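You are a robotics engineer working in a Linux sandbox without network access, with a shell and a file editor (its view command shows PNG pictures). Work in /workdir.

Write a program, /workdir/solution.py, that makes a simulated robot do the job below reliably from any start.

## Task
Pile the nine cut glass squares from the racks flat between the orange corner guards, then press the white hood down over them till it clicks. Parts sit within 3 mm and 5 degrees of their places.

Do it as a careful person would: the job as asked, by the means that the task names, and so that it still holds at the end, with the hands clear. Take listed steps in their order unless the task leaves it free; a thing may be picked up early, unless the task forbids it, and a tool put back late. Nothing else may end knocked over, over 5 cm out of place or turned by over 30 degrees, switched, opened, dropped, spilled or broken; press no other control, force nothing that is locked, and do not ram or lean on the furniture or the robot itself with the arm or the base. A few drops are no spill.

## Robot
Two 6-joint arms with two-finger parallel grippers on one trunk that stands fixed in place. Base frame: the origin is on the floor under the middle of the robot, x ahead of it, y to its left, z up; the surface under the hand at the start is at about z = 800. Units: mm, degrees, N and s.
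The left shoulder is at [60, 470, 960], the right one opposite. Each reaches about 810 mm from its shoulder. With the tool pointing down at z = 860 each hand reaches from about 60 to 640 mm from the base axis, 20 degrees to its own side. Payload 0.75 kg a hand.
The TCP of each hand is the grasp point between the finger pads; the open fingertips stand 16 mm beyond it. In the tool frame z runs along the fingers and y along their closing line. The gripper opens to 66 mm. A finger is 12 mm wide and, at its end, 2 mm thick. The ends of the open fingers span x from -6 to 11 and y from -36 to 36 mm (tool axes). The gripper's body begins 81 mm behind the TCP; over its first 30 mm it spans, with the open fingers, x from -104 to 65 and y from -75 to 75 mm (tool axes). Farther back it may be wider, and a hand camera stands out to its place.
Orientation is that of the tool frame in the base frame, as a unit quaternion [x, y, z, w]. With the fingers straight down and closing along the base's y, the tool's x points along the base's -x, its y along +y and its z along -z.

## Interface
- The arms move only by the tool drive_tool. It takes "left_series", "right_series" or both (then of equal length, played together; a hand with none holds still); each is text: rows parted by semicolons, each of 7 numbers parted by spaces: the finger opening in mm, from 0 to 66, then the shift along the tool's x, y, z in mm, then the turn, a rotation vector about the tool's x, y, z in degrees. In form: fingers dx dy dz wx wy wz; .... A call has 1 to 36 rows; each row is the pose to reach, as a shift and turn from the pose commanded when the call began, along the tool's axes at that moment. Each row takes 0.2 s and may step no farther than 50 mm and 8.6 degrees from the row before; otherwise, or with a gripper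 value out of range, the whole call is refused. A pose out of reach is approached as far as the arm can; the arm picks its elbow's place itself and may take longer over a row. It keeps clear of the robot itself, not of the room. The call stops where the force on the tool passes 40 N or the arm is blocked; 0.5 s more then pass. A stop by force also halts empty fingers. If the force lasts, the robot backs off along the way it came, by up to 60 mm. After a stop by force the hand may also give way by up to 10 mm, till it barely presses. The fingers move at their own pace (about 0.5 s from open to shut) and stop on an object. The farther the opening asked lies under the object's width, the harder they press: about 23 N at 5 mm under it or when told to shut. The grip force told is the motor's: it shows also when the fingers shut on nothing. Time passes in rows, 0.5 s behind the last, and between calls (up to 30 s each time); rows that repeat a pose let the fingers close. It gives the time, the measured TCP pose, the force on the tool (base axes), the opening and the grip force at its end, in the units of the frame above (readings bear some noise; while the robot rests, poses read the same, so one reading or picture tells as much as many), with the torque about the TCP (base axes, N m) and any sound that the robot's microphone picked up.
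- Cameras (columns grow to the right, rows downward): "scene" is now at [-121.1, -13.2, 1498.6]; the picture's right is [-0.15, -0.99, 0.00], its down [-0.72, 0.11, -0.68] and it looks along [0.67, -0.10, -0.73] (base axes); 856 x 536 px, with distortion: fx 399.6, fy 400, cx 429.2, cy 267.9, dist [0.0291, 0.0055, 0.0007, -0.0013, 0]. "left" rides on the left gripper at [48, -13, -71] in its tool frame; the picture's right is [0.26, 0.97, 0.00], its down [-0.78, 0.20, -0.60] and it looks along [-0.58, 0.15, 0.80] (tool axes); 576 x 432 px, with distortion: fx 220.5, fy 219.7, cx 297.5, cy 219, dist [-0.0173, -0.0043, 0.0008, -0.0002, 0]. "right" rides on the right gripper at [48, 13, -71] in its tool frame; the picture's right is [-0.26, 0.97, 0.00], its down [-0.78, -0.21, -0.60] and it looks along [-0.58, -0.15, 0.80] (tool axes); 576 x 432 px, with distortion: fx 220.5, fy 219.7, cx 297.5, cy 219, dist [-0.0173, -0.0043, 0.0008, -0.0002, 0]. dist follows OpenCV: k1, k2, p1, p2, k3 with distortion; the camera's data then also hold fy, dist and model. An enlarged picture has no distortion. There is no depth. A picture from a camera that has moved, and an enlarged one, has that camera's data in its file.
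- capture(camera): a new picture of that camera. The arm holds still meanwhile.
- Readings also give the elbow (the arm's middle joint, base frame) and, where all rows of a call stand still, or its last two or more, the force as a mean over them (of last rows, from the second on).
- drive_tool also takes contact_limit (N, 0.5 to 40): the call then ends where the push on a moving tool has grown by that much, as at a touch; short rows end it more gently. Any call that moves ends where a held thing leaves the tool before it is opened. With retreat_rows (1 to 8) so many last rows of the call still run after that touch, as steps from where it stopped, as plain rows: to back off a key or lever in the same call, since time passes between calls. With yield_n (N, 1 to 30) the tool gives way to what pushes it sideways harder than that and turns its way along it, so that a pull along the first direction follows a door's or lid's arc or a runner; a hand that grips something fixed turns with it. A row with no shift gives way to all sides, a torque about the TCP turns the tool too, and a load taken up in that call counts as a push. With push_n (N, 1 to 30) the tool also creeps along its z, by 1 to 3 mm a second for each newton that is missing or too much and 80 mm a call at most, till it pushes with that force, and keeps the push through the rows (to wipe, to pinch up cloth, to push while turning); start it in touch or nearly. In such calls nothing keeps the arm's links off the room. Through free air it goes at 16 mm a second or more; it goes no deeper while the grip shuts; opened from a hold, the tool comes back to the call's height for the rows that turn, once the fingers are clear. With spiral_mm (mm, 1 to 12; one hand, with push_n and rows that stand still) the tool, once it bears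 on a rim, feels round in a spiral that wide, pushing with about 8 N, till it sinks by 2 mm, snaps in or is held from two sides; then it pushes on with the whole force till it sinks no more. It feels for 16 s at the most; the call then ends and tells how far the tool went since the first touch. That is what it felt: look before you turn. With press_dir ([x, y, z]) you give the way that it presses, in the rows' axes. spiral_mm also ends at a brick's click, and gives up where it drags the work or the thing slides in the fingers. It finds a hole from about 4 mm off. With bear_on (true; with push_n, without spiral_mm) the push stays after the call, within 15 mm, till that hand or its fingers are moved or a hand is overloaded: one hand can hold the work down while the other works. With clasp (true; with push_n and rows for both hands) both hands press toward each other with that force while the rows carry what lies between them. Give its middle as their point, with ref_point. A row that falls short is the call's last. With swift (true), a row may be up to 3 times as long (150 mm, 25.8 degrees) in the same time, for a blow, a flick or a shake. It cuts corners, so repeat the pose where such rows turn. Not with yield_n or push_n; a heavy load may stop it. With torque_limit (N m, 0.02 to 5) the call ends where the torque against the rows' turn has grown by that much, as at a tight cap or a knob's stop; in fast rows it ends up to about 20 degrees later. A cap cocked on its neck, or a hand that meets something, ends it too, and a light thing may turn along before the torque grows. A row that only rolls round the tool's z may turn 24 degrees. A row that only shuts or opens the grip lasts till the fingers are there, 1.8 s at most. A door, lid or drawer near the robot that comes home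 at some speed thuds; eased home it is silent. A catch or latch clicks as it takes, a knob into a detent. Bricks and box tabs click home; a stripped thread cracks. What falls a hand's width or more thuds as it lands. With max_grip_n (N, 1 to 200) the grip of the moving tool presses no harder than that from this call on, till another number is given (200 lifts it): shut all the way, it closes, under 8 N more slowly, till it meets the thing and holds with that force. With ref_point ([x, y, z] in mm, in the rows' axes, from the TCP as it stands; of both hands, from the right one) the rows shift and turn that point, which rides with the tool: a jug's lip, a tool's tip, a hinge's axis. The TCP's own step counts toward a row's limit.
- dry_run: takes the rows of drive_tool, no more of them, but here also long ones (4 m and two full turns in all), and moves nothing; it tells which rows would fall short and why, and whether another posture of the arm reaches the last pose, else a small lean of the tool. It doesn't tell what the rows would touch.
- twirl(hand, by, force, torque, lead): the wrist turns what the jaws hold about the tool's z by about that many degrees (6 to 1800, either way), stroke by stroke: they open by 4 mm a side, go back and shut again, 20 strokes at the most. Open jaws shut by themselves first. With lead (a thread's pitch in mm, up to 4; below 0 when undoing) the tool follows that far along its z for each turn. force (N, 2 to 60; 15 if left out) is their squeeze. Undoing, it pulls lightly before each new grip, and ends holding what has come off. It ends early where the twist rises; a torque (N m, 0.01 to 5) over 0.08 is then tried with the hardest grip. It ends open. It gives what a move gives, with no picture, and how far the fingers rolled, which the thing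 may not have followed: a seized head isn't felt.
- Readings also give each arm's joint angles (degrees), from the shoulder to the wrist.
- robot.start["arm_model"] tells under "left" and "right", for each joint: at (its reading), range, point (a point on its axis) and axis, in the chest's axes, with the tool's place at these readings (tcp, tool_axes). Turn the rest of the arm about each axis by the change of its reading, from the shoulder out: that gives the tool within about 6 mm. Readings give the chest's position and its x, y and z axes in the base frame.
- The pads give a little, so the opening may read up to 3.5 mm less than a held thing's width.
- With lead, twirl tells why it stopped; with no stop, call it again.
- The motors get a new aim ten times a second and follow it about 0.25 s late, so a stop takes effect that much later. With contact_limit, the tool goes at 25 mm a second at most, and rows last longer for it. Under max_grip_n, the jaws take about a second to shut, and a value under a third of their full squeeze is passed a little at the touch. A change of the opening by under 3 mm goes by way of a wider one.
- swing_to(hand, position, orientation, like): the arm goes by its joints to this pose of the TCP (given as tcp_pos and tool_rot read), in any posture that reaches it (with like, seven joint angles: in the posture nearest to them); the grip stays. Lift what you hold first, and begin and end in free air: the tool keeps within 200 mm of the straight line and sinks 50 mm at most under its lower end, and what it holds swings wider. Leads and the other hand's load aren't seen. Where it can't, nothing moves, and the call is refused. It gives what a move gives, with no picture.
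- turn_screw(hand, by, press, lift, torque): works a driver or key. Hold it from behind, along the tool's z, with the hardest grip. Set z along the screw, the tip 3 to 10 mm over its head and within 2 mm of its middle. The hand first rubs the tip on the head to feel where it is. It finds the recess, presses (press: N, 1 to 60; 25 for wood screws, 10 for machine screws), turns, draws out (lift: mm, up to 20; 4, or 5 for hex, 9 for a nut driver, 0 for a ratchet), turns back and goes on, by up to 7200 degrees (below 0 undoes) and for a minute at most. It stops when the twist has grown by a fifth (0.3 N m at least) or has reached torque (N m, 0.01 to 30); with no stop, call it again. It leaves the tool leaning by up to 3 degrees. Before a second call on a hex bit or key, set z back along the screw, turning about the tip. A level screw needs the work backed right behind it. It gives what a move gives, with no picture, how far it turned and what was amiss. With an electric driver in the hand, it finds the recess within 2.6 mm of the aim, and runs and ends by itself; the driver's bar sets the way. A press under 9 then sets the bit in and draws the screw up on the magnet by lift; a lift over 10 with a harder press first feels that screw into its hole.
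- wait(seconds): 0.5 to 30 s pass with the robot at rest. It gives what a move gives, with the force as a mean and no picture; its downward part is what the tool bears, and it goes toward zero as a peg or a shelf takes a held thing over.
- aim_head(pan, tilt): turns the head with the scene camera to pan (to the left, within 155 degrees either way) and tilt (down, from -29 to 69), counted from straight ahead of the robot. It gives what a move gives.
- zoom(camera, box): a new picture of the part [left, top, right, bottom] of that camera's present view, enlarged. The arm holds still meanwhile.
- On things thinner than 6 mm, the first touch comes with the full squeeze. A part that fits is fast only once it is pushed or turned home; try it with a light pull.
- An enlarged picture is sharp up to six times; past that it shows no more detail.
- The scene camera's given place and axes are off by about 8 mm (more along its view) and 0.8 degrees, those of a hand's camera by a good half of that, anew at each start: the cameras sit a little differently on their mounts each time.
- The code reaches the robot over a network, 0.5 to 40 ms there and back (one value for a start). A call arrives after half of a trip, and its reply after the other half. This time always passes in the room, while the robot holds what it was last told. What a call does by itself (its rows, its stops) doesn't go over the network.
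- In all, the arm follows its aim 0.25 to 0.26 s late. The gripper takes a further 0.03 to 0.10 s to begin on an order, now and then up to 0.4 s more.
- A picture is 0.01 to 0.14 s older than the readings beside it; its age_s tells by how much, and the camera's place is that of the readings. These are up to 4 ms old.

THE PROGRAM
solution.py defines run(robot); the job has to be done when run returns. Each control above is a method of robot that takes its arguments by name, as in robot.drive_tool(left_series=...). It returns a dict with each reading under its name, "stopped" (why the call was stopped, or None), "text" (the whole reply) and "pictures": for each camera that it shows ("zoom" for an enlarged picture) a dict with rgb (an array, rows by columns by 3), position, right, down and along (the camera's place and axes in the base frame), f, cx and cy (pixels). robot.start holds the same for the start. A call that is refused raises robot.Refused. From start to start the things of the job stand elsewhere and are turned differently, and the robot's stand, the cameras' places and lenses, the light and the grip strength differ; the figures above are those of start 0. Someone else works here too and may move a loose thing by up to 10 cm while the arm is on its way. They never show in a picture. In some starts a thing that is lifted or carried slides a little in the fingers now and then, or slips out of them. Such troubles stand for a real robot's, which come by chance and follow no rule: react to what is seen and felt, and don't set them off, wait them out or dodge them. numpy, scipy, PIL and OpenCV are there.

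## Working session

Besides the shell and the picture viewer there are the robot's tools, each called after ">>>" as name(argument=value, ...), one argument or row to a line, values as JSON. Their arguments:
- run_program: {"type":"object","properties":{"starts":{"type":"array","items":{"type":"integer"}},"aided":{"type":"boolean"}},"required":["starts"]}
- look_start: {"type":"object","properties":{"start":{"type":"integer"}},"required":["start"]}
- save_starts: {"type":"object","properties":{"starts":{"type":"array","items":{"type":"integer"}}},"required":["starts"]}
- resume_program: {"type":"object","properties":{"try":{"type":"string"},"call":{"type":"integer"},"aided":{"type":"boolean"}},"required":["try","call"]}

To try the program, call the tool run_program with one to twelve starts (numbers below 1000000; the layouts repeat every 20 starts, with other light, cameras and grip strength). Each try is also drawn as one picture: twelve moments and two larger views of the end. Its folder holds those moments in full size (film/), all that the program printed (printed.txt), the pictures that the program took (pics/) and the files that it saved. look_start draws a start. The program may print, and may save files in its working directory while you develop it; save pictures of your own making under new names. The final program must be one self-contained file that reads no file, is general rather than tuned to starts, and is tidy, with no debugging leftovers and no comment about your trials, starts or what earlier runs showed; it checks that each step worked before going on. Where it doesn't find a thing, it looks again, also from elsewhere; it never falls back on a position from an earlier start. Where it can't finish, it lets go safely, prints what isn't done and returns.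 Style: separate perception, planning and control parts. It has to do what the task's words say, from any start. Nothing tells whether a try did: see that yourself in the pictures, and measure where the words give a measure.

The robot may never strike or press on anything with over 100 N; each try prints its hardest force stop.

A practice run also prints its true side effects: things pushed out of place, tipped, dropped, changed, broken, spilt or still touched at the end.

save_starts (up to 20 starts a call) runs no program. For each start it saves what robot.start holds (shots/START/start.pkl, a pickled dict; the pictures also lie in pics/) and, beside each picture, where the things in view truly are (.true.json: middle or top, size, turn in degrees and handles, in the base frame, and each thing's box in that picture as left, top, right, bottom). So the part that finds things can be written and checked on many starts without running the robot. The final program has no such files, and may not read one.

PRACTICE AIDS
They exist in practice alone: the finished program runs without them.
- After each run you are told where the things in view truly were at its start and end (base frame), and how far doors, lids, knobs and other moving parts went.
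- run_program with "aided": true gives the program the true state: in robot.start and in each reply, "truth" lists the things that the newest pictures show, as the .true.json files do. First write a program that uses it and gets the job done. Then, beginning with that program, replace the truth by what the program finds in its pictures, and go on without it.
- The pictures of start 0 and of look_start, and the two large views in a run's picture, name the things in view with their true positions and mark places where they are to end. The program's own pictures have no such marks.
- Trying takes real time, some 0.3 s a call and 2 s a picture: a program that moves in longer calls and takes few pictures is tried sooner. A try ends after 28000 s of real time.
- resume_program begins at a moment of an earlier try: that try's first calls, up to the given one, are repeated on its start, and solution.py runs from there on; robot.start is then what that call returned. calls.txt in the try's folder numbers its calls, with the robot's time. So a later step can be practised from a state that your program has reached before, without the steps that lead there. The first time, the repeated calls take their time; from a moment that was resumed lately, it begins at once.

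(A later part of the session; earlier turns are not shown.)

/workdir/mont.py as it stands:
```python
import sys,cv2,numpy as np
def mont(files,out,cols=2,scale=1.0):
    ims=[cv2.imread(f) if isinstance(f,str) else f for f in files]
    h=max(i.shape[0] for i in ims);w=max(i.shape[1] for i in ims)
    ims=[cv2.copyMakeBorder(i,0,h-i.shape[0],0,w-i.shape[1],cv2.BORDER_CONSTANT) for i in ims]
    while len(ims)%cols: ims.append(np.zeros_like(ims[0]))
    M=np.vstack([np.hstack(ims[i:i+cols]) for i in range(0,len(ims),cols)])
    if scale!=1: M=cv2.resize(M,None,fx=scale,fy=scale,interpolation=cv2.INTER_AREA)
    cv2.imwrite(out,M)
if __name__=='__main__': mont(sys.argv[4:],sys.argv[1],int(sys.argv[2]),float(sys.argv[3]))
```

```bash
cd /workdir && python3 dev/odd.py 051 | cut -c1-420; awk '$1>=285 && $1<=326' runs/051_start709/log.txt | grep -v " hood \[" | cut -c1-150 | head -50; awk '$1>=250 && $1<=268' runs/051_start701/log.txt | cut -c1-150
```

```text
051_start700 pile z -1.4..1.1 sup>=0.94 tilt<=0.9 err  miss 1.5 tilt 52 193:base?0.61/23
051_start701 pile z -0.9..1.6 sup>=0.98 tilt<=0.8 err  miss 1.8 tilt 45 60:H[0,0,5,-1,0,0] 215:H[0,0,4,0,0,0] 256:rack?0.51/81 258:rack?0.62/76 <258 Setback: the board is not where it was.> 281:H[0,0,5,0,0,-1] 287:up6 288:H[0,0,0,2,3,-1]
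051_start702 pile z -0.7..1.1 sup>=0.94 tilt<=0.7 err  miss 1.7 tilt 26 253:up5
051_start704 pile z -2.4..1.6 sup>=0.92 tilt<=1.3 err  miss 2.3 tilt 38 65:H[0,0,6,0,0,0] 117:rack?0.64/362 119:rack?0.49/420 121:rack?0.62/368 142:up10 167:rack?0.56/354 186:up6 229:up6 230:H[-2,0,1,-4,6,0] 232:H[0,0,0,3,-2,-1]
051_start705 pile z -0.9..1.3 sup>=0.98 tilt<=0.9 err  miss 1.8 tilt 26 
051_start706 pile z 0.1..1.7 sup>=0.99 tilt<=0.7 err  miss 1.9 tilt 52 68:up8 69:H[-1,0,0,-2,3,1]
051_start707 pile z 0.0..2.0 sup>=0.99 tilt<=0.5 err  miss 2.1 tilt 60 
051_start708 pile z -1.0..1.9 sup>=0.97 tilt<=0.9 err  miss 2.5 tilt 60 35:base?0.62/53 69:up7 70:H[1,0,9,1,1,0] 76:base?0.64/61 77:up11 210:up10 211:H[1,0,4,2,3,0] 217:up6 225:up6
051_start709 pile z 0.6..1.2 sup>=0.89 tilt<=0.5 err  miss 2.2 tilt 38 188:up5 <301 Setback: the hood does not go over the guards.> 305:H[-4,5,0,3,1,0]
051_start710 pile z 0.7..1.8 sup>=0.99 tilt<=0.8 err  miss 1.9 tilt 52 
051_start712 pile z -1.3..0.6 sup>=0.96 tilt<=0.8 err  miss 2.1 tilt 60 29:H[0,0,5,0,0,0] 214:base?0.64/36 270:base?0.53/34
051_start718 pile z -1.0..1.1 sup>=0.93 tilt<=0.6 err  miss 2.2 tilt 26 
286 base [-1.9 -1.8 -0.4 -0.2 0.2 -0.2] sup 0.97/160 z2 5 prior [1.2 1.1 1.2 0.3 0.3 0.4] 0.2s
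289 settle 1 moves, miss 0.7
291 settle 1 moves, miss 0.7
292 grip 0 27.9
294 held change [-1.4 -0.7 -0.7 -0.7 0.0 -0.2] in base [-106.2 -162.7 126.7]
296 base [0.4 0.3 0.3 0.0 0.1 0.0] sup 0.99/201 z2 1 prior [0.8 0.6 0.8 0.3 0.3 0.3] 0.3s
297 settle 1 moves, miss 0.6
298 held change [0.0 0.1 -0.1 0.1 -0.0 -0.1] in base [-0.2 0.3 106.4]
298 base [0.0 0.0 0.0 0.0 0.0 0.0] sup 0.00/0 z2 0 prior [0.9 0.8 1.1 0.3 0.3 0.3] 0.1s
299 contact move, off [1.0 -1.4 5.6] 0.6 deg op 27.5 21.2
300 contact move, off [1.8 -0.8 12.3] 1.3 deg op 27.5 20.6
301 contact move, off [2.7 -0.7 22.8] 2.2 deg op 27.4 20.8
301 SAID Setback: the hood does not go over the guards.
302 contact move, off [-0.0 -0.2 -1.3] 0.3 deg op 27.4 20.9
305 held change [-4.0 5.0 -0.2 3.3 1.4 -0.1] in base [-23.1 411.7 296.3]
308 base [-0.1 0.0 0.1 0.0 0.0 -0.0] sup 0.98/169 z2 0 prior [20.5 20.2 0.8 0.3 0.3 3.0] 0.8s
311 base [-0.1 -0.1 -0.0 0.0 0.1 -0.1] sup 0.98/199 z2 0 prior [1.1 0.7 0.8 0.3 0.3 0.3] 0.6s
312 settle 1 moves, miss 0.9
313 held change [-0.6 0.2 0.8 -0.0 1.1 -0.0] in base [-0.6 -0.4 107.3]
313 base [0.0 0.0 0.0 0.0 0.0 0.0] sup 0.00/0 z2 0 prior [3.1 2.9 3.9 0.6 0.4 0.5] 0.1s
314 contact move, off [0.4 1.1 0.1] 0.2 deg op 27.4 21.1
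315 contact move, off [1.1 0.4 11.7] 1.0 deg op 27.4 21.1
316 contact move, off [0.8 -0.5 12.1] 1.2 deg op 27.2 21.3
317 contact move, off [0.1 -0.5 7.0] 0.7 deg op 27.2 20.8
318 contact move, off [0.2 -0.3 12.3] 1.0 deg op 27.2 20.9
319 contact move, off [0.3 -0.6 18.0] 1.5 deg op 27.2 21.2
320 drive_tool heard snap
320 contact move, off [1.6 -0.8 26.7] 2.4 deg op 27.1 21.3
322 grip 66.0 66.2
323 contact move, off [0.9 -0.7 -1.1] 0.4 deg op 66.2 0.0
326 SAID Done: the panes lie flat between the guards and the hood has clicked home.
250 contact move, off [-0.8 0.8 0.9] 0.3 deg op 66.2 0.1
253 base [-0.2 -0.1 -0.1 -0.1 0.1 0.1] sup 0.98/228 z2 0 prior [1.7 1.7 0.8 0.3 0.3 0.8] 0.9s
253 pile [-0.4 0.2 1.2 0.3 -0.3 0.0] sup 1.00/166 z2 1 prior [0.8 0.8 3.0 0.4 0.4 0.7] 0.7s
253 pile [-0.2 0.4 0.9 0.4 -0.4 0.1] sup 1.00/167 z2 0 prior [0.8 0.8 3.0 2.5 2.5 0.7] 0.8s
254 hood [0.2 0.0 -0.1 -0.0 0.1 0.0] sup 0.90/567 z2 0 prior [0.6 0.5 0.8 0.3 0.3 0.2] 0.4s
254 PICK 8 right ((-44.0, -200.0), 180, -30, 0) 2.7s
256 rack [-0.3 -0.1 -0.2 0.0 0.0 -0.1] sup 0.51/81 z2 0 prior [0.9 0.9 1.2 0.4 0.4 0.3] 0.4s
258 rack [-0.4 -0.1 -0.3 -0.0 0.0 -0.0] sup 0.62/76 z2 0 prior [1.0 1.0 1.3 0.4 0.4 0.3] 0.8s
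258 SAID Setback: the board is not where it was.
259 grip 66.0 66.2
263 rack [0.1 -1.9 0.1 -0.0 0.0 0.0] sup 1.00/154 z2 0 prior [3.6 3.1 0.9 0.3 0.3 0.6] 0.9s
264 base [0.0 -0.0 0.0 -0.0 0.0 0.0] sup 0.98/182 z2 0 prior [20.1 20.1 0.8 0.3 0.3 3.0] 2.7s
265 hood [-1.1 0.2 1.1 0.0 -0.0 0.0] sup 0.92/441 z2 0 prior [20.2 20.1 3.1 3.0 3.0 3.0] 2.1s
265 stock 8 [(-44.0, -200.0)]
266 base [0.0 -0.1 -0.0 -0.0 0.1 0.0] sup 0.99/228 z2 0 prior [1.8 1.7 0.8 0.3 0.3 0.8] 0.6s
266 pile [-0.4 0.2 1.2 0.3 -0.3 0.0] sup 1.00/166 z2 1 prior [0.8 0.8 3.0 0.4 0.4 0.7] 0.4s
266 pile [-0.2 0.4 0.9 0.4 -0.4 0.1] sup 1.00/167 z2 0 prior [0.8 0.8 3.0 2.5 2.5 0.7] 0.5s
267 hood [-0.3 0.0 0.3 0.0 0.1 -0.0] sup 0.90/593 z2 0 prior [1.3 0.7 1.3 0.4 0.4 0.3] 0.4s
267 PICK 8 right ((-44.0, -200.0), 0, 30, 0) 5.0s
```

```bash
cd /workdir && python3 mont.py pics/m.png 3 1.0 runs/051_start704/o{117,119,121,167}_rack.jpg runs/051_start701/o{256,258}_rack.jpg; awk '$1>=114 && $1<=146' runs/051_start704/log.txt | cut -c1-140 | grep -v "prior \[1.5\|prior \[14"
```

```text
114 hood [-0.0 0.0 0.0 0.0 -0.0 -0.0] sup 0.87/576 z2 0 prior [0.8 0.6 0.9 0.3 0.3 0.2] 2.7s
114 PICK 3 right ((-90.0, 200.0), 180, -30, 70) 20.9s
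117 rack [1.2 -0.3 1.4 0.0 -0.1 0.1] sup 0.64/362 z2 2 prior [1.9 1.1 1.3 0.4 0.3 0.3] 1.0s
119 rack [0.1 -0.1 0.5 -0.1 0.1 0.1] sup 0.49/420 z2 1 prior [0.9 0.9 1.1 0.3 0.3 0.3] 1.1s
121 rack [0.2 -0.2 0.6 -0.0 -0.0 0.1] sup 0.62/368 z2 1 prior [1.0 0.9 1.3 0.3 0.3 0.3] 1.6s
122 grip 24.0 24.2
123 settle 1 moves, miss 2.3
124 settle 1 moves, miss 0.9
125 pane [0.1 0.2 -1.8 -0.2 0.2 0.4] sup 0.82/144 z2 1 prior [3.0 2.0 3.0 1.0 0.7 1.0] 2.0s
126 grip 0 4.9
127 pane [-0.0 0.3 0.0 -0.5 -0.0 0.1] sup 0.81/109 z2 0 prior [0.5 0.8 0.2 1.0 0.2 0.7] 0.4s
128 LAY Lay(side=180, flip=0, tilt=52)
130 pane [-0.1 -0.0 0.1 0.3 -0.1 -0.1] sup 0.89/148 z2 0 prior [0.7 0.2 0.3 1.0 0.3 0.4] 1.0s
130 held change [-0.1 -0.0 0.1 0.3 -0.1 -0.1] in base [44.6 30.5 183.7 44.6 139.5 183.3]
131 base [-0.2 0.4 -0.6 -0.1 -0.0 -0.0] sup 0.91/137 z2 1 prior [1.6 1.4 1.4 0.4 0.3 0.4] 1.2s
138 settle 6 moves, miss 2.3
139 pane [-0.1 -0.0 0.1 0.5 -0.1 -0.2] sup 0.92/149 z2 1 prior [0.7 0.2 0.3 1.0 0.3 0.4] 1.6s
139 held change [0.1 0.0 0.0 0.2 0.0 -0.0] in base [46.2 -52.3 106.0 45.8 56.7 106.2]
139 base [0.1 -0.5 -0.4 -0.0 0.0 -0.1] sup 0.94/66 z2 1 prior [0.9 0.8 1.1 0.3 0.3 0.3] 1.4s
140 settle 1 moves, miss 0.7
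141 pane [-0.1 -0.0 0.1 0.5 -0.0 -0.1] sup 0.91/148 z2 1 prior [0.7 0.2 0.3 1.0 0.3 0.4] 1.2s
141 held change [0.0 0.0 0.0 0.0 0.0 0.0] in base [46.5 -54.7 106.5 46.5 54.3 106.8]
141 base [0.1 -0.3 -0.2 -0.0 0.0 -0.0] sup 0.97/64 z2 0 prior [0.8 0.7 1.1 0.3 0.3 0.3] 1.5s
142 contact move, off [2.2 2.0 9.6] 1.2 deg op 4.9 19.9
143 pane [0.1 -0.3 0.3 -1.4 -0.8 -1.2] sup 0.93/144 z2 4 prior [0.7 0.5 0.5 4.1 5.0 0.6] 1.3s
143 held change [0.3 -0.6 0.2 -1.9 -0.7 -1.1] in base [50.8 -60.5 101.7 51.0 48.4 97.4]
144 contact move, off [-0.3 -0.0 1.1] 0.5 deg op 4.9 19.6
145 pane [-0.1 -0.1 0.1 0.0 -0.0 -0.5] sup 0.85/161 z2 2 prior [0.7 0.2 0.5 1.0 5.0 0.4] 1.2s
145 held change [-0.1 0.4 0.1 1.4 -0.1 0.7] in base [47.3 -55.6 113.3 47.4 53.4 111.6]
146 settle 1 moves, miss 0.6
```

View /workdir/pics/m.png

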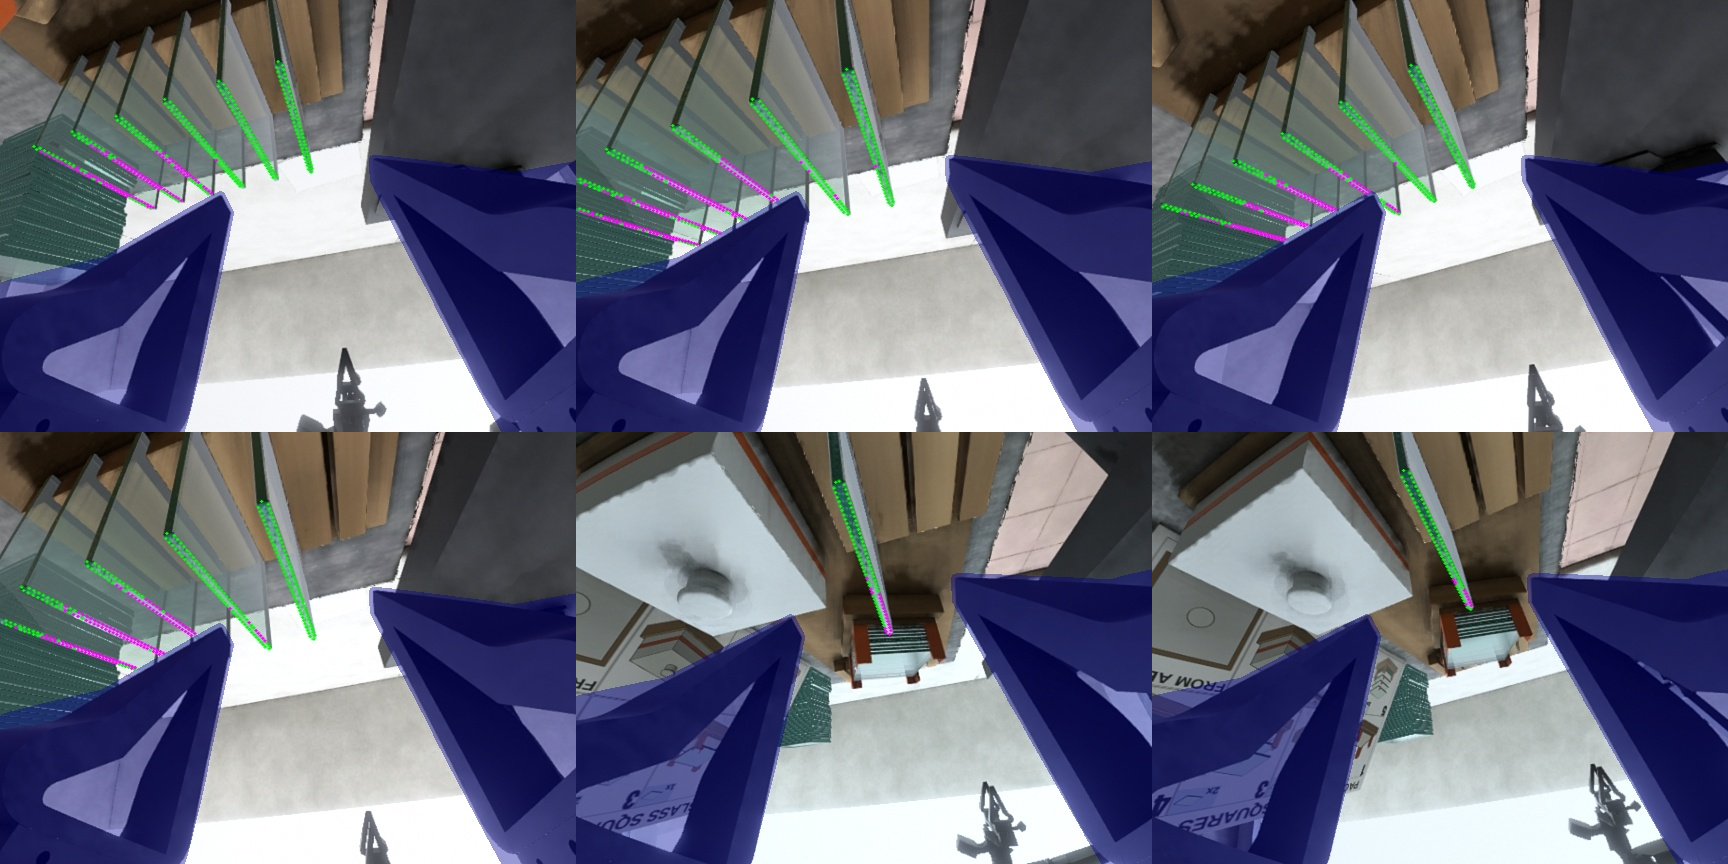

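```bash
cd /workdir && grep -H "Setback\|Not done" runs/0{38,39,42,46,51}_*/printed.txt | sed 's/runs\///; s/\/printed.txt//' | awk '{k=$0; sub(/^[^ ]* /,"",k); split($1,a,":"); c[k]++; if(index(r[k],a[1])==0) r[k]=r[k]" "a[1]} END{for(k in c) print c[k],k,r[k]}' | sort -rn | cut -c1-220
```

```text
7 Setback: the last pane does not lie flat.  046_start629
7 Setback: SVD did not converge.  042_start512
2 Setback: there is no free way for the right arm.  038_start321
2 Setback: the hood does not go over the guards.  042_start518 051_start709
2 Setback: the board is not where it was.  039_start411 051_start701
1 Setback: the load does not show between the fingers.  039_start335
1 Setback: the load cannot be brought in line with the guards.  042_start518
1 Not done: pressing the hood home.  042_start512
1 Not done: piling 9 of the 9 panes, and pressing the hood home.  046_start629
```

>>> run_program(
  starts=[703,711,713,714,715,716,717,719,729,749,721,725],
)

```text
start 703: the program ran to its end; ended at 615 s after 303 calls; force stops 0; side effects: none; picture: runs/052_start703/film.png
truly, at the start (base frame, mm): square packing base middle [361.0, 146.0, 858.0], turned -117.0 degrees; cut glass square middle [299.0, 331.0, 871.0], turned -92.0 degrees; cut glass square middle [335.0, 330.0, 871.0], turned -92.0 degrees; cut glass square middle [371.0, 329.0, 871.0], turned -92.0 degrees; cut glass square middle [407.0, 328.0, 871.0], turned -92.0 degrees; cut glass square middle [443.0, 327.0, 871.0], turned -92.0 degrees; cut glass square middle [479.0, 326.0, 871.0], turned -92.0 degrees; cut glass square middle [263.0, -68.0, 871.0], turned -92.0 degrees; cut glass square middle [299.0, -69.0, 871.0], turned -92.0 degrees; cut glass square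 middle [335.0, -70.0, 871.0], turned -92.0 degrees; white packing hood middle [454.0, -69.0, 855.0], turned -92.0 degrees; top square of the stack middle [625.0, 365.0, 973.0], turned -89.0 degrees; stacked glass square middle [624.0, 367.0, 963.0], turned -90.0 degrees; stacked glass square middle [627.0, 365.0, 968.0], turned -90.0 degrees; stacked glass square middle [624.0, 366.0, 958.0], turned -90.0 degrees; stacked glass square middle [624.0, 364.0, 953.0], turned -89.0 degrees
truly, at the end (base frame, mm): square packing base middle [361.0, 146.0, 858.0], turned -117.0 degrees; white packing hood middle [361.0, 146.0, 888.0], turned -27.0 degrees; single glass square middle [258.0, -467.0, 802.0], turned -83.0 degrees; top square of the stack middle [625.0, 365.0, 973.0], turned -89.0 degrees; stacked glass square middle [624.0, 367.0, 963.0], turned -90.0 degrees; stacked glass square middle [627.0, 365.0, 968.0], turned -90.0 degrees; stacked glass square middle [624.0, 366.0, 958.0], turned -90.0 degrees; stacked glass square middle [624.0, 364.0, 953.0], turned -89.0 degrees; stacked glass square middle [624.0, 365.0, 948.0], turned -89.0 degrees; stacked glass square middle [624.0, 365.0, 943.0], turned -89.0 degrees; stacked glass square middle [622.0, 365.0, 938.0], turned -89.0 degrees; stacked glass square middle [623.0, 365.0, 933.0], turned -89.0 degrees; tenth square from the top of the stack middle [624.0, 365.0, 928.0], turned -89.0 degrees; first square of the single glass strip middle [252.0, -297.0, 802.0], turned -91.0 degrees; stacked glass square middle [622.0, 365.0, 923.0], turned -89.0 degrees; second square of the single glass strip middle [361.0, -299.0, 802.0], turned -91.0 degrees
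303 Done: the panes lie flat between the guards and the hood has clicked home.

start 711: the program ran to its end; ended at 607 s after 306 calls; force stops 0; side effects: none; picture: runs/052_start711/film.png
truly, at the start (base frame, mm): square packing base middle [357.0, 78.0, 858.0], turned -108.0 degrees; cut glass square middle [289.0, 262.0, 871.0], turned -90.0 degrees; cut glass square middle [325.0, 262.0, 871.0], turned -90.0 degrees; cut glass square middle [361.0, 262.0, 871.0], turned -90.0 degrees; cut glass square middle [397.0, 262.0, 871.0], turned -90.0 degrees; cut glass square middle [433.0, 262.0, 871.0], turned -90.0 degrees; cut glass square middle [469.0, 263.0, 871.0], turned -90.0 degrees; cut glass square middle [263.0, -138.0, 871.0], turned -90.0 degrees; cut glass square middle [299.0, -138.0, 871.0], turned -90.0 degrees; cut glass square middle [335.0, -138.0, 871.0], turned -90.0 degrees; white packing hood middle [456.0, -117.0, 855.0], turned 14.0 degrees; packing board middle [379.0, 62.0, 818.0], turned -90.0 degrees; top square of the stack middle [625.0, 316.0, 973.0], turned -89.0 degrees; stacked glass square middle [624.0, 317.0, 963.0], turned -90.0 degrees; stacked glass square middle [627.0, 315.0, 968.0], turned -90.0 degrees; stacked glass square middle [624.0, 316.0, 958.0], turned -90.0 degrees
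truly, at the end (base frame, mm): square packing base middle [358.0, 78.0, 858.0], turned -108.0 degrees; cut glass square middle [358.0, 76.0, 856.0], turned -108.0 degrees; cut glass square middle [358.0, 77.0, 861.0], turned -108.0 degrees; cut glass square middle [359.0, 77.0, 866.0], turned -108.0 degrees; cut glass square middle [358.0, 77.0, 871.0], turned -108.0 degrees; cut glass square middle [358.0, 77.0, 876.0], turned -108.0 degrees; cut glass square middle [359.0, 78.0, 881.0], turned -108.0 degrees; cut glass square middle [358.0, 79.0, 886.0], turned -18.0 degrees; white packing hood middle [358.0, 78.0, 888.0], turned 72.0 degrees; single glass square middle [258.0, -517.0, 802.0], turned -83.0 degrees; first square of the single glass strip middle [252.0, -347.0, 802.0], turned -91.0 degrees; second square of the single glass strip middle [361.0, -349.0, 802.0], turned -91.0 degrees; top square of the stack middle [625.0, 316.0, 973.0], turned -89.0 degrees; stacked glass square middle [624.0, 317.0, 963.0], turned -90.0 degrees; stacked glass square middle [627.0, 315.0, 968.0], turned -90.0 degrees; third square of the single glass strip middle [470.0, -351.0, 802.0], turned -91.0 degrees
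306 Done: the panes lie flat between the guards and the hood has clicked home.

start 713: the program ran to its end; ended at 601 s after 307 calls; force stops 0; side effects: none; picture: runs/052_start713/film.png
truly, at the start (base frame, mm): square packing base middle [327.0, 69.0, 858.0], turned -87.0 degrees; cut glass square middle [285.0, 241.0, 871.0], turned -89.0 degrees; cut glass square middle [321.0, 242.0, 871.0], turned -89.0 degrees; cut glass square middle [357.0, 242.0, 871.0], turned -89.0 degrees; cut glass square middle [393.0, 243.0, 871.0], turned -89.0 degrees; cut glass square middle [429.0, 244.0, 871.0], turned -89.0 degrees; cut glass square middle [465.0, 245.0, 871.0], turned -89.0 degrees; cut glass square middle [268.0, -160.0, 871.0], turned -89.0 degrees; cut glass square middle [304.0, -159.0, 871.0], turned -89.0 degrees; cut glass square middle [340.0, -158.0, 871.0], turned -89.0 degrees; white packing hood middle [453.0, -106.0, 855.0], turned 61.0 degrees; packing board middle [380.0, 43.0, 818.0], turned -89.0 degrees; top square of the stack middle [625.0, 315.0, 973.0], turned -89.0 degrees; stacked glass square middle [624.0, 317.0, 963.0], turned -90.0 degrees; stacked glass square middle [627.0, 315.0, 968.0], turned -90.0 degrees; stacked glass square middle [624.0, 316.0, 958.0], turned -90.0 degrees
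truly, at the end (base frame, mm): square packing base middle [328.0, 69.0, 858.0], turned -87.0 degrees; cut glass square middle [327.0, 68.0, 856.0], turned -87.0 degrees; cut glass square middle [329.0, 68.0, 861.0], turned -87.0 degrees; cut glass square middle [327.0, 68.0, 866.0], turned -87.0 degrees; cut glass square middle [327.0, 69.0, 871.0], turned -87.0 degrees; cut glass square middle [329.0, 69.0, 876.0], turned -87.0 degrees; cut glass square middle [329.0, 70.0, 881.0], turned -87.0 degrees; white packing hood middle [328.0, 69.0, 888.0], turned 93.0 degrees; single glass square middle [258.0, -517.0, 802.0], turned -83.0 degrees; first square of the single glass strip middle [252.0, -347.0, 802.0], turned -91.0 degrees; second square of the single glass strip middle [361.0, -349.0, 802.0], turned -91.0 degrees; third square of the single glass strip middle [470.0, -351.0, 802.0], turned -91.0 degrees; top square of the stack middle [625.0, 315.0, 973.0], turned -89.0 degrees; stacked glass square middle [624.0, 317.0, 963.0], turned -90.0 degrees; stacked glass square middle [627.0, 315.0, 968.0], turned -90.0 degrees; stacked glass square middle [624.0, 316.0, 958.0], turned -90.0 degrees
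307 Done: the panes lie flat between the guards and the hood has clicked home.

start 714: the program ran to its end; ended at 629 s after 322 calls; force stops 0; side effects: none; picture: runs/052_start714/film.png
truly, at the start (base frame, mm): square packing base middle [334.0, -49.0, 858.0], turned 90.0 degrees; cut glass square middle [298.0, 192.0, 871.0], turned -90.0 degrees; cut glass square middle [334.0, 192.0, 871.0], turned -90.0 degrees; cut glass square middle [370.0, 192.0, 871.0], turned -90.0 degrees; cut glass square middle [406.0, 191.0, 871.0], turned -90.0 degrees; cut glass square middle [442.0, 191.0, 871.0], turned -90.0 degrees; cut glass square middle [478.0, 191.0, 871.0], turned -90.0 degrees; cut glass square middle [270.0, -208.0, 871.0], turned -90.0 degrees; cut glass square middle [306.0, -208.0, 871.0], turned -90.0 degrees; cut glass square middle [342.0, -208.0, 871.0], turned -90.0 degrees; white packing hood middle [461.0, -204.0, 855.0], turned -90.0 degrees; packing board middle [387.0, -9.0, 818.0], turned -90.0 degrees; second square of the single glass strip middle [361.0, -399.0, 802.0], turned -91.0 degrees; first square of the single glass strip middle [252.0, -397.0, 802.0], turned -91.0 degrees; third square of the single glass strip middle [470.0, -401.0, 802.0], turned -91.0 degrees; leaflet middle [693.0, -49.0, 933.0], turned -89.0 degrees
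truly, at the end (base frame, mm): square packing base middle [334.0, -50.0, 858.0], turned 90.0 degrees; cut glass square middle [334.0, -51.0, 856.0], turned 180.0 degrees; cut glass square middle [333.0, -49.0, 861.0], turned 180.0 degrees; cut glass square middle [333.0, -50.0, 866.0], turned 180.0 degrees; cut glass square middle [334.0, -49.0, 871.0], turned -180.0 degrees; cut glass square middle [335.0, -50.0, 876.0], turned -90.0 degrees; cut glass square middle [334.0, -49.0, 881.0], turned -90.0 degrees; cut glass square middle [335.0, -48.0, 886.0], turned -90.0 degrees; cut glass square middle [335.0, -50.0, 891.0], turned -90.0 degrees; cut glass square middle [335.0, -49.0, 896.0], turned -90.0 degrees; white packing hood middle [334.0, -50.0, 888.0], turned -90.0 degrees; single glass square middle [258.0, -567.0, 802.0], turned -83.0 degrees; first square of the single glass strip middle [252.0, -397.0, 802.0], turned -91.0 degrees; second square of the single glass strip middle [361.0, -399.0, 802.0], turned -91.0 degrees; third square of the single glass strip middle [470.0, -401.0, 802.0], turned -91.0 degrees
322 Done: the panes lie flat between the guards and the hood has clicked home.

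start 715: the program ran to its end; ended at 608 s after 305 calls; force stops 0; side effects: none; picture: runs/052_start715/film.png
truly, at the start (base frame, mm): square packing base middle [327.0, 96.0, 858.0], turned -18.0 degrees; cut glass square middle [281.0, 292.0, 871.0], turned -89.0 degrees; cut glass square middle [317.0, 293.0, 871.0], turned -89.0 degrees; cut glass square middle [353.0, 293.0, 871.0], turned -89.0 degrees; cut glass square middle [389.0, 294.0, 871.0], turned -89.0 degrees; cut glass square middle [425.0, 295.0, 871.0], turned -89.0 degrees; cut glass square middle [461.0, 295.0, 871.0], turned -89.0 degrees; cut glass square middle [263.0, -109.0, 871.0], turned -89.0 degrees; cut glass square middle [299.0, -108.0, 871.0], turned -89.0 degrees; cut glass square middle [335.0, -107.0, 871.0], turned -89.0 degrees; white packing hood middle [442.0, -125.0, 855.0], turned -12.0 degrees; packing board middle [375.0, 94.0, 818.0], turned -89.0 degrees; top square of the stack middle [625.0, 365.0, 973.0], turned -89.0 degrees; stacked glass square middle [627.0, 365.0, 968.0], turned -90.0 degrees; stacked glass square middle [624.0, 367.0, 963.0], turned -90.0 degrees; stacked glass square middle [624.0, 366.0, 958.0], turned -90.0 degrees
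truly, at the end (base frame, mm): square packing base middle [327.0, 95.0, 858.0], turned -18.0 degrees; cut glass square middle [328.0, 94.0, 856.0], turned -108.0 degrees; cut glass square middle [328.0, 94.0, 861.0], turned -108.0 degrees; cut glass square middle [328.0, 94.0, 866.0], turned -108.0 degrees; cut glass square middle [328.0, 95.0, 871.0], turned -108.0 degrees; cut glass square middle [328.0, 95.0, 876.0], turned -108.0 degrees; cut glass square middle [328.0, 95.0, 881.0], turned -108.0 degrees; white packing hood middle [327.0, 95.0, 888.0], turned -18.0 degrees; single glass square middle [258.0, -467.0, 802.0], turned -83.0 degrees; top square of the stack middle [625.0, 365.0, 973.0], turned -89.0 degrees; stacked glass square middle [624.0, 367.0, 963.0], turned -90.0 degrees; stacked glass square middle [627.0, 365.0, 968.0], turned -90.0 degrees; stacked glass square middle [624.0, 366.0, 958.0], turned -90.0 degrees; stacked glass square middle [624.0, 364.0, 953.0], turned -89.0 degrees; stacked glass square middle [624.0, 365.0, 948.0], turned -89.0 degrees; stacked glass square middle [624.0, 365.0, 943.0], turned -89.0 degrees
305 Done: the panes lie flat between the guards and the hood has clicked home.

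start 716: the program ran to its end; ended at 629 s after 324 calls; force stops 0; side effects: none; picture: runs/052_start716/film.png
truly, at the start (base frame, mm): square packing base middle [463.0, 34.0, 858.0], turned -1.0 degrees; cut glass square middle [285.0, 180.0, 871.0], turned -90.0 degrees; cut glass square middle [321.0, 180.0, 871.0], turned -90.0 degrees; cut glass square middle [357.0, 180.0, 871.0], turned -90.0 degrees; cut glass square middle [393.0, 180.0, 871.0], turned -90.0 degrees; cut glass square middle [429.0, 180.0, 871.0], turned -90.0 degrees; cut glass square middle [465.0, 180.0, 871.0], turned -90.0 degrees; cut glass square middle [259.0, -220.0, 871.0], turned -90.0 degrees; cut glass square middle [295.0, -220.0, 871.0], turned -90.0 degrees; cut glass square middle [331.0, -220.0, 871.0], turned -90.0 degrees; white packing hood middle [452.0, -260.0, 855.0], turned -78.0 degrees; packing board middle [375.0, -20.0, 818.0], turned -90.0 degrees; top square of the stack middle [625.0, 265.0, 973.0], turned -89.0 degrees; stacked glass square middle [624.0, 267.0, 963.0], turned -90.0 degrees; stacked glass square middle [627.0, 265.0, 968.0], turned -90.0 degrees; stacked glass square middle [624.0, 266.0, 958.0], turned -90.0 degrees
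truly, at the end (base frame, mm): square packing base middle [464.0, 34.0, 858.0], turned -1.0 degrees; cut glass square middle [465.0, 33.0, 856.0], turned -91.0 degrees; cut glass square middle [463.0, 34.0, 861.0], turned -92.0 degrees; cut glass square middle [463.0, 34.0, 866.0], turned -91.0 degrees; cut glass square middle [463.0, 33.0, 871.0], turned -91.0 degrees; cut glass square middle [463.0, 34.0, 876.0], turned -91.0 degrees; cut glass square middle [465.0, 34.0, 881.0], turned -91.0 degrees; white packing hood middle [464.0, 34.0, 888.0], turned -91.0 degrees; single glass square middle [258.0, -567.0, 802.0], turned -83.0 degrees; first square of the single glass strip middle [252.0, -397.0, 802.0], turned -91.0 degrees; second square of the single glass strip middle [361.0, -399.0, 802.0], turned -91.0 degrees; third square of the single glass strip middle [470.0, -401.0, 802.0], turned -91.0 degrees; top square of the stack middle [625.0, 265.0, 973.0], turned -89.0 degrees
324 Done: the panes lie flat between the guards and the hood has clicked home.

start 717: the program ran to its end; ended at 631 s after 317 calls; force stops 0; side effects: none; picture: runs/052_start717/film.png
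truly, at the start (base frame, mm): square packing base middle [402.0, -7.0, 858.0], turned -133.0 degrees; cut glass square middle [275.0, 187.0, 871.0], turned -89.0 degrees; cut glass square middle [311.0, 188.0, 871.0], turned -89.0 degrees; cut glass square middle [347.0, 189.0, 871.0], turned -89.0 degrees; cut glass square middle [383.0, 189.0, 871.0], turned -89.0 degrees; cut glass square middle [419.0, 190.0, 871.0], turned -89.0 degrees; cut glass square middle [455.0, 191.0, 871.0], turned -89.0 degrees; cut glass square middle [257.0, -213.0, 871.0], turned -89.0 degrees; cut glass square middle [293.0, -212.0, 871.0], turned -89.0 degrees; cut glass square middle [329.0, -212.0, 871.0], turned -89.0 degrees; white packing hood middle [452.0, -234.0, 855.0], turned 42.0 degrees; packing board middle [369.0, -11.0, 818.0], turned -89.0 degrees; top square of the stack middle [625.0, 266.0, 973.0], turned -89.0 degrees; stacked glass square middle [624.0, 267.0, 963.0], turned -90.0 degrees; stacked glass square middle [627.0, 265.0, 968.0], turned -90.0 degrees; stacked glass square middle [624.0, 264.0, 953.0], turned -89.0 degrees
truly, at the end (base frame, mm): square packing base middle [403.0, -7.0, 858.0], turned -133.0 degrees; cut glass square middle [403.0, -8.0, 856.0], turned -133.0 degrees; cut glass square middle [404.0, -7.0, 861.0], turned 47.0 degrees; cut glass square middle [404.0, -6.0, 866.0], turned -133.0 degrees; cut glass square middle [405.0, -6.0, 871.0], turned -133.0 degrees; cut glass square middle [405.0, -7.0, 876.0], turned -133.0 degrees; cut glass square middle [405.0, -7.0, 881.0], turned -133.0 degrees; cut glass square middle [405.0, -7.0, 886.0], turned -43.0 degrees; cut glass square middle [405.0, -7.0, 891.0], turned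 -43.0 degrees; cut glass square middle [405.0, -6.0, 896.0], turned -43.0 degrees; white packing hood middle [403.0, -7.0, 888.0], turned 47.0 degrees; single glass square middle [258.0, -567.0, 802.0], turned -83.0 degrees; first square of the single glass strip middle [252.0, -397.0, 802.0], turned -91.0 degrees; second square of the single glass strip middle [361.0, -399.0, 802.0], turned -91.0 degrees; third square of the single glass strip middle [470.0, -401.0, 802.0], turned -91.0 degrees; top square of the stack middle [625.0, 266.0, 973.0], turned -89.0 degrees
317 Done: the panes lie flat between the guards and the hood has clicked home.

start 719: the program ran to its end; ended at 639 s after 328 calls; force stops 0; side effects: none; picture: runs/052_start719/film.png
truly, at the start (base frame, mm): square packing base middle [466.0, -36.0, 858.0], turned 16.0 degrees; cut glass square middle [330.0, 162.0, 871.0], turned -90.0 degrees; cut glass square middle [366.0, 162.0, 871.0], turned -90.0 degrees; cut glass square middle [402.0, 162.0, 871.0], turned -90.0 degrees; cut glass square middle [438.0, 162.0, 871.0], turned -90.0 degrees; cut glass square middle [474.0, 163.0, 871.0], turned -90.0 degrees; cut glass square middle [510.0, 163.0, 871.0], turned -90.0 degrees; cut glass square middle [307.0, -239.0, 871.0], turned -90.0 degrees; cut glass square middle [343.0, -238.0, 871.0], turned -90.0 degrees; cut glass square middle [379.0, -238.0, 871.0], turned -90.0 degrees; white packing hood middle [515.0, -251.0, 854.0], turned 88.0 degrees; packing board middle [421.0, -38.0, 818.0], turned -90.0 degrees; second square of the single glass strip middle [411.0, -449.0, 802.0], turned -91.0 degrees; first square of the single glass strip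 middle [302.0, -447.0, 802.0], turned -91.0 degrees; third square of the single glass strip middle [520.0, -451.0, 802.0], turned -91.0 degrees; leaflet middle [748.0, -145.0, 933.0], turned -84.0 degrees
truly, at the end (base frame, mm): square packing base middle [467.0, -36.0, 858.0], turned 16.0 degrees; cut glass square middle [466.0, -35.0, 871.0], turned -74.0 degrees; cut glass square middle [466.0, -35.0, 876.0], turned -74.0 degrees; cut glass square middle [468.0, -36.0, 881.0], turned -74.0 degrees; cut glass square middle [466.0, -36.0, 886.0], turned 16.0 degrees; cut glass square middle [468.0, -35.0, 891.0], turned -74.0 degrees; cut glass square middle [467.0, -37.0, 896.0], turned 16.0 degrees; cut glass square middle [468.0, -36.0, 856.0], turned -74.0 degrees; cut glass square middle [468.0, -36.0, 861.0], turned -74.0 degrees; cut glass square middle [467.0, -36.0, 866.0], turned -74.0 degrees; white packing hood middle [467.0, -36.0, 888.0], turned 106.0 degrees; first square of the single glass strip middle [302.0, -447.0, 802.0], turned -91.0 degrees; single glass square middle [308.0, -617.0, 802.0], turned -83.0 degrees; second square of the single glass strip middle [411.0, -449.0, 802.0], turned -91.0 degrees; third square of the single glass strip middle [520.0, -451.0, 802.0], turned -91.0 degrees
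328 Done: the panes lie flat between the guards and the hood has clicked home.

start 729: the program ran to its end; ended at 653 s after 333 calls; force stops 0; side effects: none; picture: runs/052_start729/film.png
truly, at the start (base frame, mm): square packing base middle [570.0, 162.0, 858.0], turned 26.0 degrees; cut glass square middle [406.0, 339.0, 871.0], turned -92.0 degrees; cut glass square middle [442.0, 338.0, 871.0], turned -92.0 degrees; cut glass square middle [478.0, 337.0, 871.0], turned -92.0 degrees; cut glass square middle [514.0, 336.0, 871.0], turned -92.0 degrees; cut glass square middle [550.0, 334.0, 871.0], turned -92.0 degrees; cut glass square middle [586.0, 333.0, 871.0], turned -92.0 degrees; cut glass square middle [366.0, -60.0, 871.0], turned -92.0 degrees; cut glass square middle [402.0, -61.0, 871.0], turned -92.0 degrees; cut glass square middle [438.0, -62.0, 871.0], turned -92.0 degrees; white packing hood middle [553.0, -31.0, 855.0], turned 163.0 degrees; packing board middle [489.0, 136.0, 818.0], turned -92.0 degrees; first square of the single glass strip middle [352.0, -297.0, 802.0], turned -91.0 degrees; second square of the single glass strip middle [461.0, -299.0, 802.0], turned -91.0 degrees
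truly, at the end (base frame, mm): square packing base middle [573.0, 160.0, 858.0], turned 27.0 degrees; white packing hood middle [573.0, 160.0, 888.0], turned -153.0 degrees; single glass square middle [358.0, -467.0, 802.0], turned -83.0 degrees; first square of the single glass strip middle [352.0, -297.0, 802.0], turned -91.0 degrees; second square of the single glass strip middle [461.0, -299.0, 802.0], turned -91.0 degrees
333 Done: the panes lie flat between the guards and the hood has clicked home.

start 749: the program ran to its end; ended at 643 s after 319 calls; force stops 0; side effects: none; picture: runs/052_start749/film.png
truly, at the start (base frame, mm): square packing base middle [570.0, 161.0, 858.0], turned 26.0 degrees; cut glass square middle [406.0, 339.0, 871.0], turned -92.0 degrees; cut glass square middle [442.0, 338.0, 871.0], turned -92.0 degrees; cut glass square middle [478.0, 337.0, 871.0], turned -92.0 degrees; cut glass square middle [514.0, 335.0, 871.0], turned -92.0 degrees; cut glass square middle [550.0, 334.0, 871.0], turned -92.0 degrees; cut glass square middle [586.0, 333.0, 871.0], turned -92.0 degrees; cut glass square middle [366.0, -60.0, 871.0], turned -92.0 degrees; cut glass square middle [402.0, -61.0, 871.0], turned -92.0 degrees; cut glass square middle [438.0, -62.0, 871.0], turned -92.0 degrees; white packing hood middle [553.0, -31.0, 855.0], turned 163.0 degrees; packing board middle [489.0, 136.0, 818.0], turned -92.0 degrees; first square of the single glass strip middle [352.0, -297.0, 802.0], turned -91.0 degrees; second square of the single glass strip middle [461.0, -299.0, 802.0], turned -91.0 degrees; top square of the stack middle [725.0, 365.0, 973.0], turned -89.0 degrees; stacked glass square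 middle [724.0, 367.0, 963.0], turned -90.0 degrees
truly, at the end (base frame, mm): square packing base middle [573.0, 159.0, 858.0], turned 27.0 degrees; white packing hood middle [573.0, 159.0, 888.0], turned -153.0 degrees; single glass square middle [358.0, -467.0, 802.0], turned -83.0 degrees; first square of the single glass strip middle [352.0, -297.0, 802.0], turned -91.0 degrees; second square of the single glass strip middle [461.0, -299.0, 802.0], turned -91.0 degrees
319 Done: the panes lie flat between the guards and the hood has clicked home.

start 721: the program ran to its end; ended at 692 s after 349 calls; force stops 0; side effects: none; picture: runs/052_start721/film.png
truly, at the start (base frame, mm): square packing base middle [456.0, 107.0, 858.0], turned 159.0 degrees; cut glass square middle [391.0, 279.0, 871.0], turned -90.0 degrees; cut glass square middle [427.0, 279.0, 871.0], turned -90.0 degrees; cut glass square middle [463.0, 279.0, 871.0], turned -90.0 degrees; cut glass square middle [499.0, 279.0, 871.0], turned -90.0 degrees; cut glass square middle [535.0, 279.0, 871.0], turned -90.0 degrees; cut glass square middle [571.0, 279.0, 871.0], turned -90.0 degrees; cut glass square middle [366.0, -122.0, 871.0], turned -90.0 degrees; cut glass square middle [402.0, -121.0, 871.0], turned -90.0 degrees; cut glass square middle [438.0, -121.0, 871.0], turned -90.0 degrees; white packing hood middle [557.0, -116.0, 855.0], turned -90.0 degrees; single glass square middle [358.0, -517.0, 802.0], turned -83.0 degrees; first square of the left glass strip middle [606.0, -688.0, 802.0], turned -90.0 degrees; first square of the middle glass strip middle [606.0, -798.0, 802.0], turned -90.0 degrees; first square of the single glass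 strip middle [352.0, -347.0, 802.0], turned -91.0 degrees; packing board middle [481.0, 79.0, 818.0], turned -90.0 degrees
truly, at the end (base frame, mm): square packing base middle [457.0, 107.0, 858.0], turned 159.0 degrees; cut glass square middle [457.0, 106.0, 856.0], turned -111.0 degrees; cut glass square middle [457.0, 105.0, 861.0], turned -111.0 degrees; cut glass square middle [457.0, 107.0, 866.0], turned -111.0 degrees; cut glass square middle [458.0, 108.0, 871.0], turned -111.0 degrees; cut glass square middle [456.0, 107.0, 876.0], turned -21.0 degrees; cut glass square middle [458.0, 107.0, 881.0], turned -111.0 degrees; white packing hood middle [457.0, 107.0, 888.0], turned -111.0 degrees; single glass square middle [358.0, -517.0, 802.0], turned -83.0 degrees; first square of the single glass strip middle [352.0, -347.0, 802.0], turned -91.0 degrees; second square of the single glass strip middle [461.0, -349.0, 802.0], turned -91.0 degrees
349 Done: the panes lie flat between the guards and the hood has clicked home.

start 725: the program ran to its end; ended at 625 s after 307 calls; force stops 0; side effects: none; picture: runs/052_start725/film.png
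truly, at the start (base frame, mm): square packing base middle [502.0, 118.0, 858.0], turned -60.0 degrees; cut glass square middle [393.0, 302.0, 871.0], turned -89.0 degrees; cut glass square middle [429.0, 302.0, 871.0], turned -89.0 degrees; cut glass square middle [465.0, 303.0, 871.0], turned -89.0 degrees; cut glass square middle [501.0, 303.0, 871.0], turned -89.0 degrees; cut glass square middle [537.0, 304.0, 871.0], turned -89.0 degrees; cut glass square middle [573.0, 304.0, 871.0], turned -89.0 degrees; cut glass square middle [372.0, -99.0, 871.0], turned -89.0 degrees; cut glass square middle [408.0, -98.0, 871.0], turned -89.0 degrees; cut glass square middle [444.0, -98.0, 871.0], turned -89.0 degrees; white packing hood middle [563.0, -91.0, 855.0], turned -89.0 degrees; packing board middle [486.0, 103.0, 818.0], turned -89.0 degrees; first square of the single glass strip middle [352.0, -297.0, 802.0], turned -91.0 degrees; second square of the single glass strip middle [461.0, -299.0, 802.0], turned -91.0 degrees; third square of the single glass strip middle [570.0, -301.0, 802.0], turned -91.0 degrees; top square of the stack middle [725.0, 365.0, 973.0], turned -89.0 degrees
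truly, at the end (base frame, mm): square packing base middle [504.0, 118.0, 858.0], turned -61.0 degrees; cut glass square middle [505.0, 118.0, 856.0], turned -61.0 degrees; cut glass square middle [505.0, 118.0, 861.0], turned -61.0 degrees; cut glass square middle [505.0, 118.0, 866.0], turned -61.0 degrees; cut glass square middle [503.0, 117.0, 871.0], turned -151.0 degrees; cut glass square middle [505.0, 118.0, 876.0], turned -61.0 degrees; cut glass square middle [505.0, 118.0, 881.0], turned -61.0 degrees; cut glass square middle [503.0, 117.0, 891.0], turned -60.0 degrees; cut glass square middle [505.0, 118.0, 896.0], turned 119.0 degrees; white packing hood middle [504.0, 118.0, 888.0], turned -61.0 degrees; single glass square middle [358.0, -467.0, 802.0], turned -83.0 degrees; first square of the single glass strip middle [352.0, -297.0, 802.0], turned -91.0 degrees; second square of the single glass strip middle [461.0, -299.0, 802.0], turned -91.0 degrees
307 Done: the panes lie flat between the guards and the hood has clicked home.
```

```bash
cd /workdir && python3 dev/odd.py 052 | cut -c1-330; cp -r src dev/src_052; cp sol.py dev/sol_052.py; python3 -m pyflakes sol.py 2>&1 | head; grep -n "#" sol.py | grep -v "# ====\|# ----" | cut -c1-170
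```

```text
052_start703 pile z -0.5..1.6 sup>=0.98 tilt<=0.4 err  miss 1.8 tilt 60 
052_start711 pile z 0.1..1.4 sup>=0.96 tilt<=0.5 err  miss 2.1 tilt 60 251:rack?0.60/68
052_start713 pile z 0.5..1.8 sup>=0.99 tilt<=0.9 err  miss 1.7 tilt 60 
052_start714 pile z -0.8..2.0 sup>=0.95 tilt<=0.8 err  miss 1.4 tilt 52 89:H[0,0,7,-1,0,0] 309:H[0,1,-4,0,0,0]
052_start715 pile z 0.8..1.8 sup>=0.99 tilt<=0.7 err  miss 1.3 tilt 52 225:rack?0.61/142 234:H[0,0,5,0,0,0]
052_start716 pile z -1.0..1.4 sup>=0.92 tilt<=0.9 err  miss 1.9 tilt 38 88:H[0,0,12,1,0,0] 180:H[1,0,6,-1,0,0] 189:up6 190:H[-1,0,6,0,0,0] 301:H[-3,0,2,-1,3,0]
052_start717 pile z 0.0..1.6 sup>=0.97 tilt<=0.4 err  miss 1.4 tilt 52 
052_start719 pile z -0.1..1.7 sup>=0.95 tilt<=0.6 err  miss 2.0 tilt 26 28:H[-1,0,6,0,0,0] 96:H[0,0,7,0,0,0] 135:H[0,0,6,0,0,0]
052_start721 pile z -0.7..1.5 sup>=0.98 tilt<=0.8 err  miss 1.9 tilt 45 28:H[1,0,10,0,0,0] 67:H[0,0,4,0,0,0] 103:H[0,0,5,0,0,0] 140:H[0,0,4,0,0,0] 201:H[1,0,4,0,0,0] 231:H[-1,0,7,0,0,0] 262:H[-2,0,4,0,2,0] 267:H[0,0,5,0,0,0] 298:H[-2,0,4,0,2,0] 303:up8
052_start725 pile z -0.9..1.4 sup>=0.95 tilt<=0.7 err  miss 1.9 tilt 26 
052_start729 pile z 0.6..1.2 sup>=0.84 tilt<=0.6 err  miss 1.7 tilt 38 286:up10
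052_start749 pile z 0.7..1.3 sup>=0.89 tilt<=0.8 err  miss 2.0 tilt 38 
python3.13: No module named pyflakes
15:# Shapes and dimensions
129:# A pane's frame: origin in the middle of its upper edge face, x along that edge, z down the pane.
131:ARRIS = 0.75                                        # the bevel round its green edge faces
133:FLAT = pose([[0, 0, 1], [1, 0, 0], [0, 1, 0]])      # a pane on its back, its upper edge toward -x
135:# The board's frame: origin in the middle of its top, x away from the robot, z up.
141:# The base's frame: origin in the middle of its underside, z up.
147:# The hood's frame: origin in the middle of its rim, z up.
151:# The tool's frame: origin at the TCP, z along the fingers, y along their closing line.
153:# Sections through a finger: z, the span in x, and the span outward from half the opening.
210:# Perception
213:# How the inside of an edge differs from its outside.
568:# The doubts about a load's pose: in a firm grip, after a slide straight down, and after any slide.
571:# What is added to a pane's: after a knock on one corner, and while that corner is still pressed.
767:# Planning
787:        self.hood_is = "aside"      # then "carried", then "on"
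788:        self.failed = []            # plans that went wrong
910:    ABOVE, ENTRY = 140.0, GUARD_TOP + 8      # heights of the pane's lowest edge on the way in
911:    GAP = 7.0                                # it keeps off the far guards as it goes down, or it would wedge
912:    SLIDE = 5.0                              # its upper edge slides this far down the finger as the jaws open
1045:    ABOVE, ENTRY = GUARD_TOP + 30, GUARD_TOP + 8      # heights of the rim on the way in
1107:# Control
1130:    FAST, GENTLE, SLOW = 130.0, 50.0, 25.0      # mm a second
1255:    MOST_SETBACKS = 6       # in a row, with no pane laid between them
1267:        self.released = None        # the last pane's pose in the tool's frame, once it was let go on the pile
```

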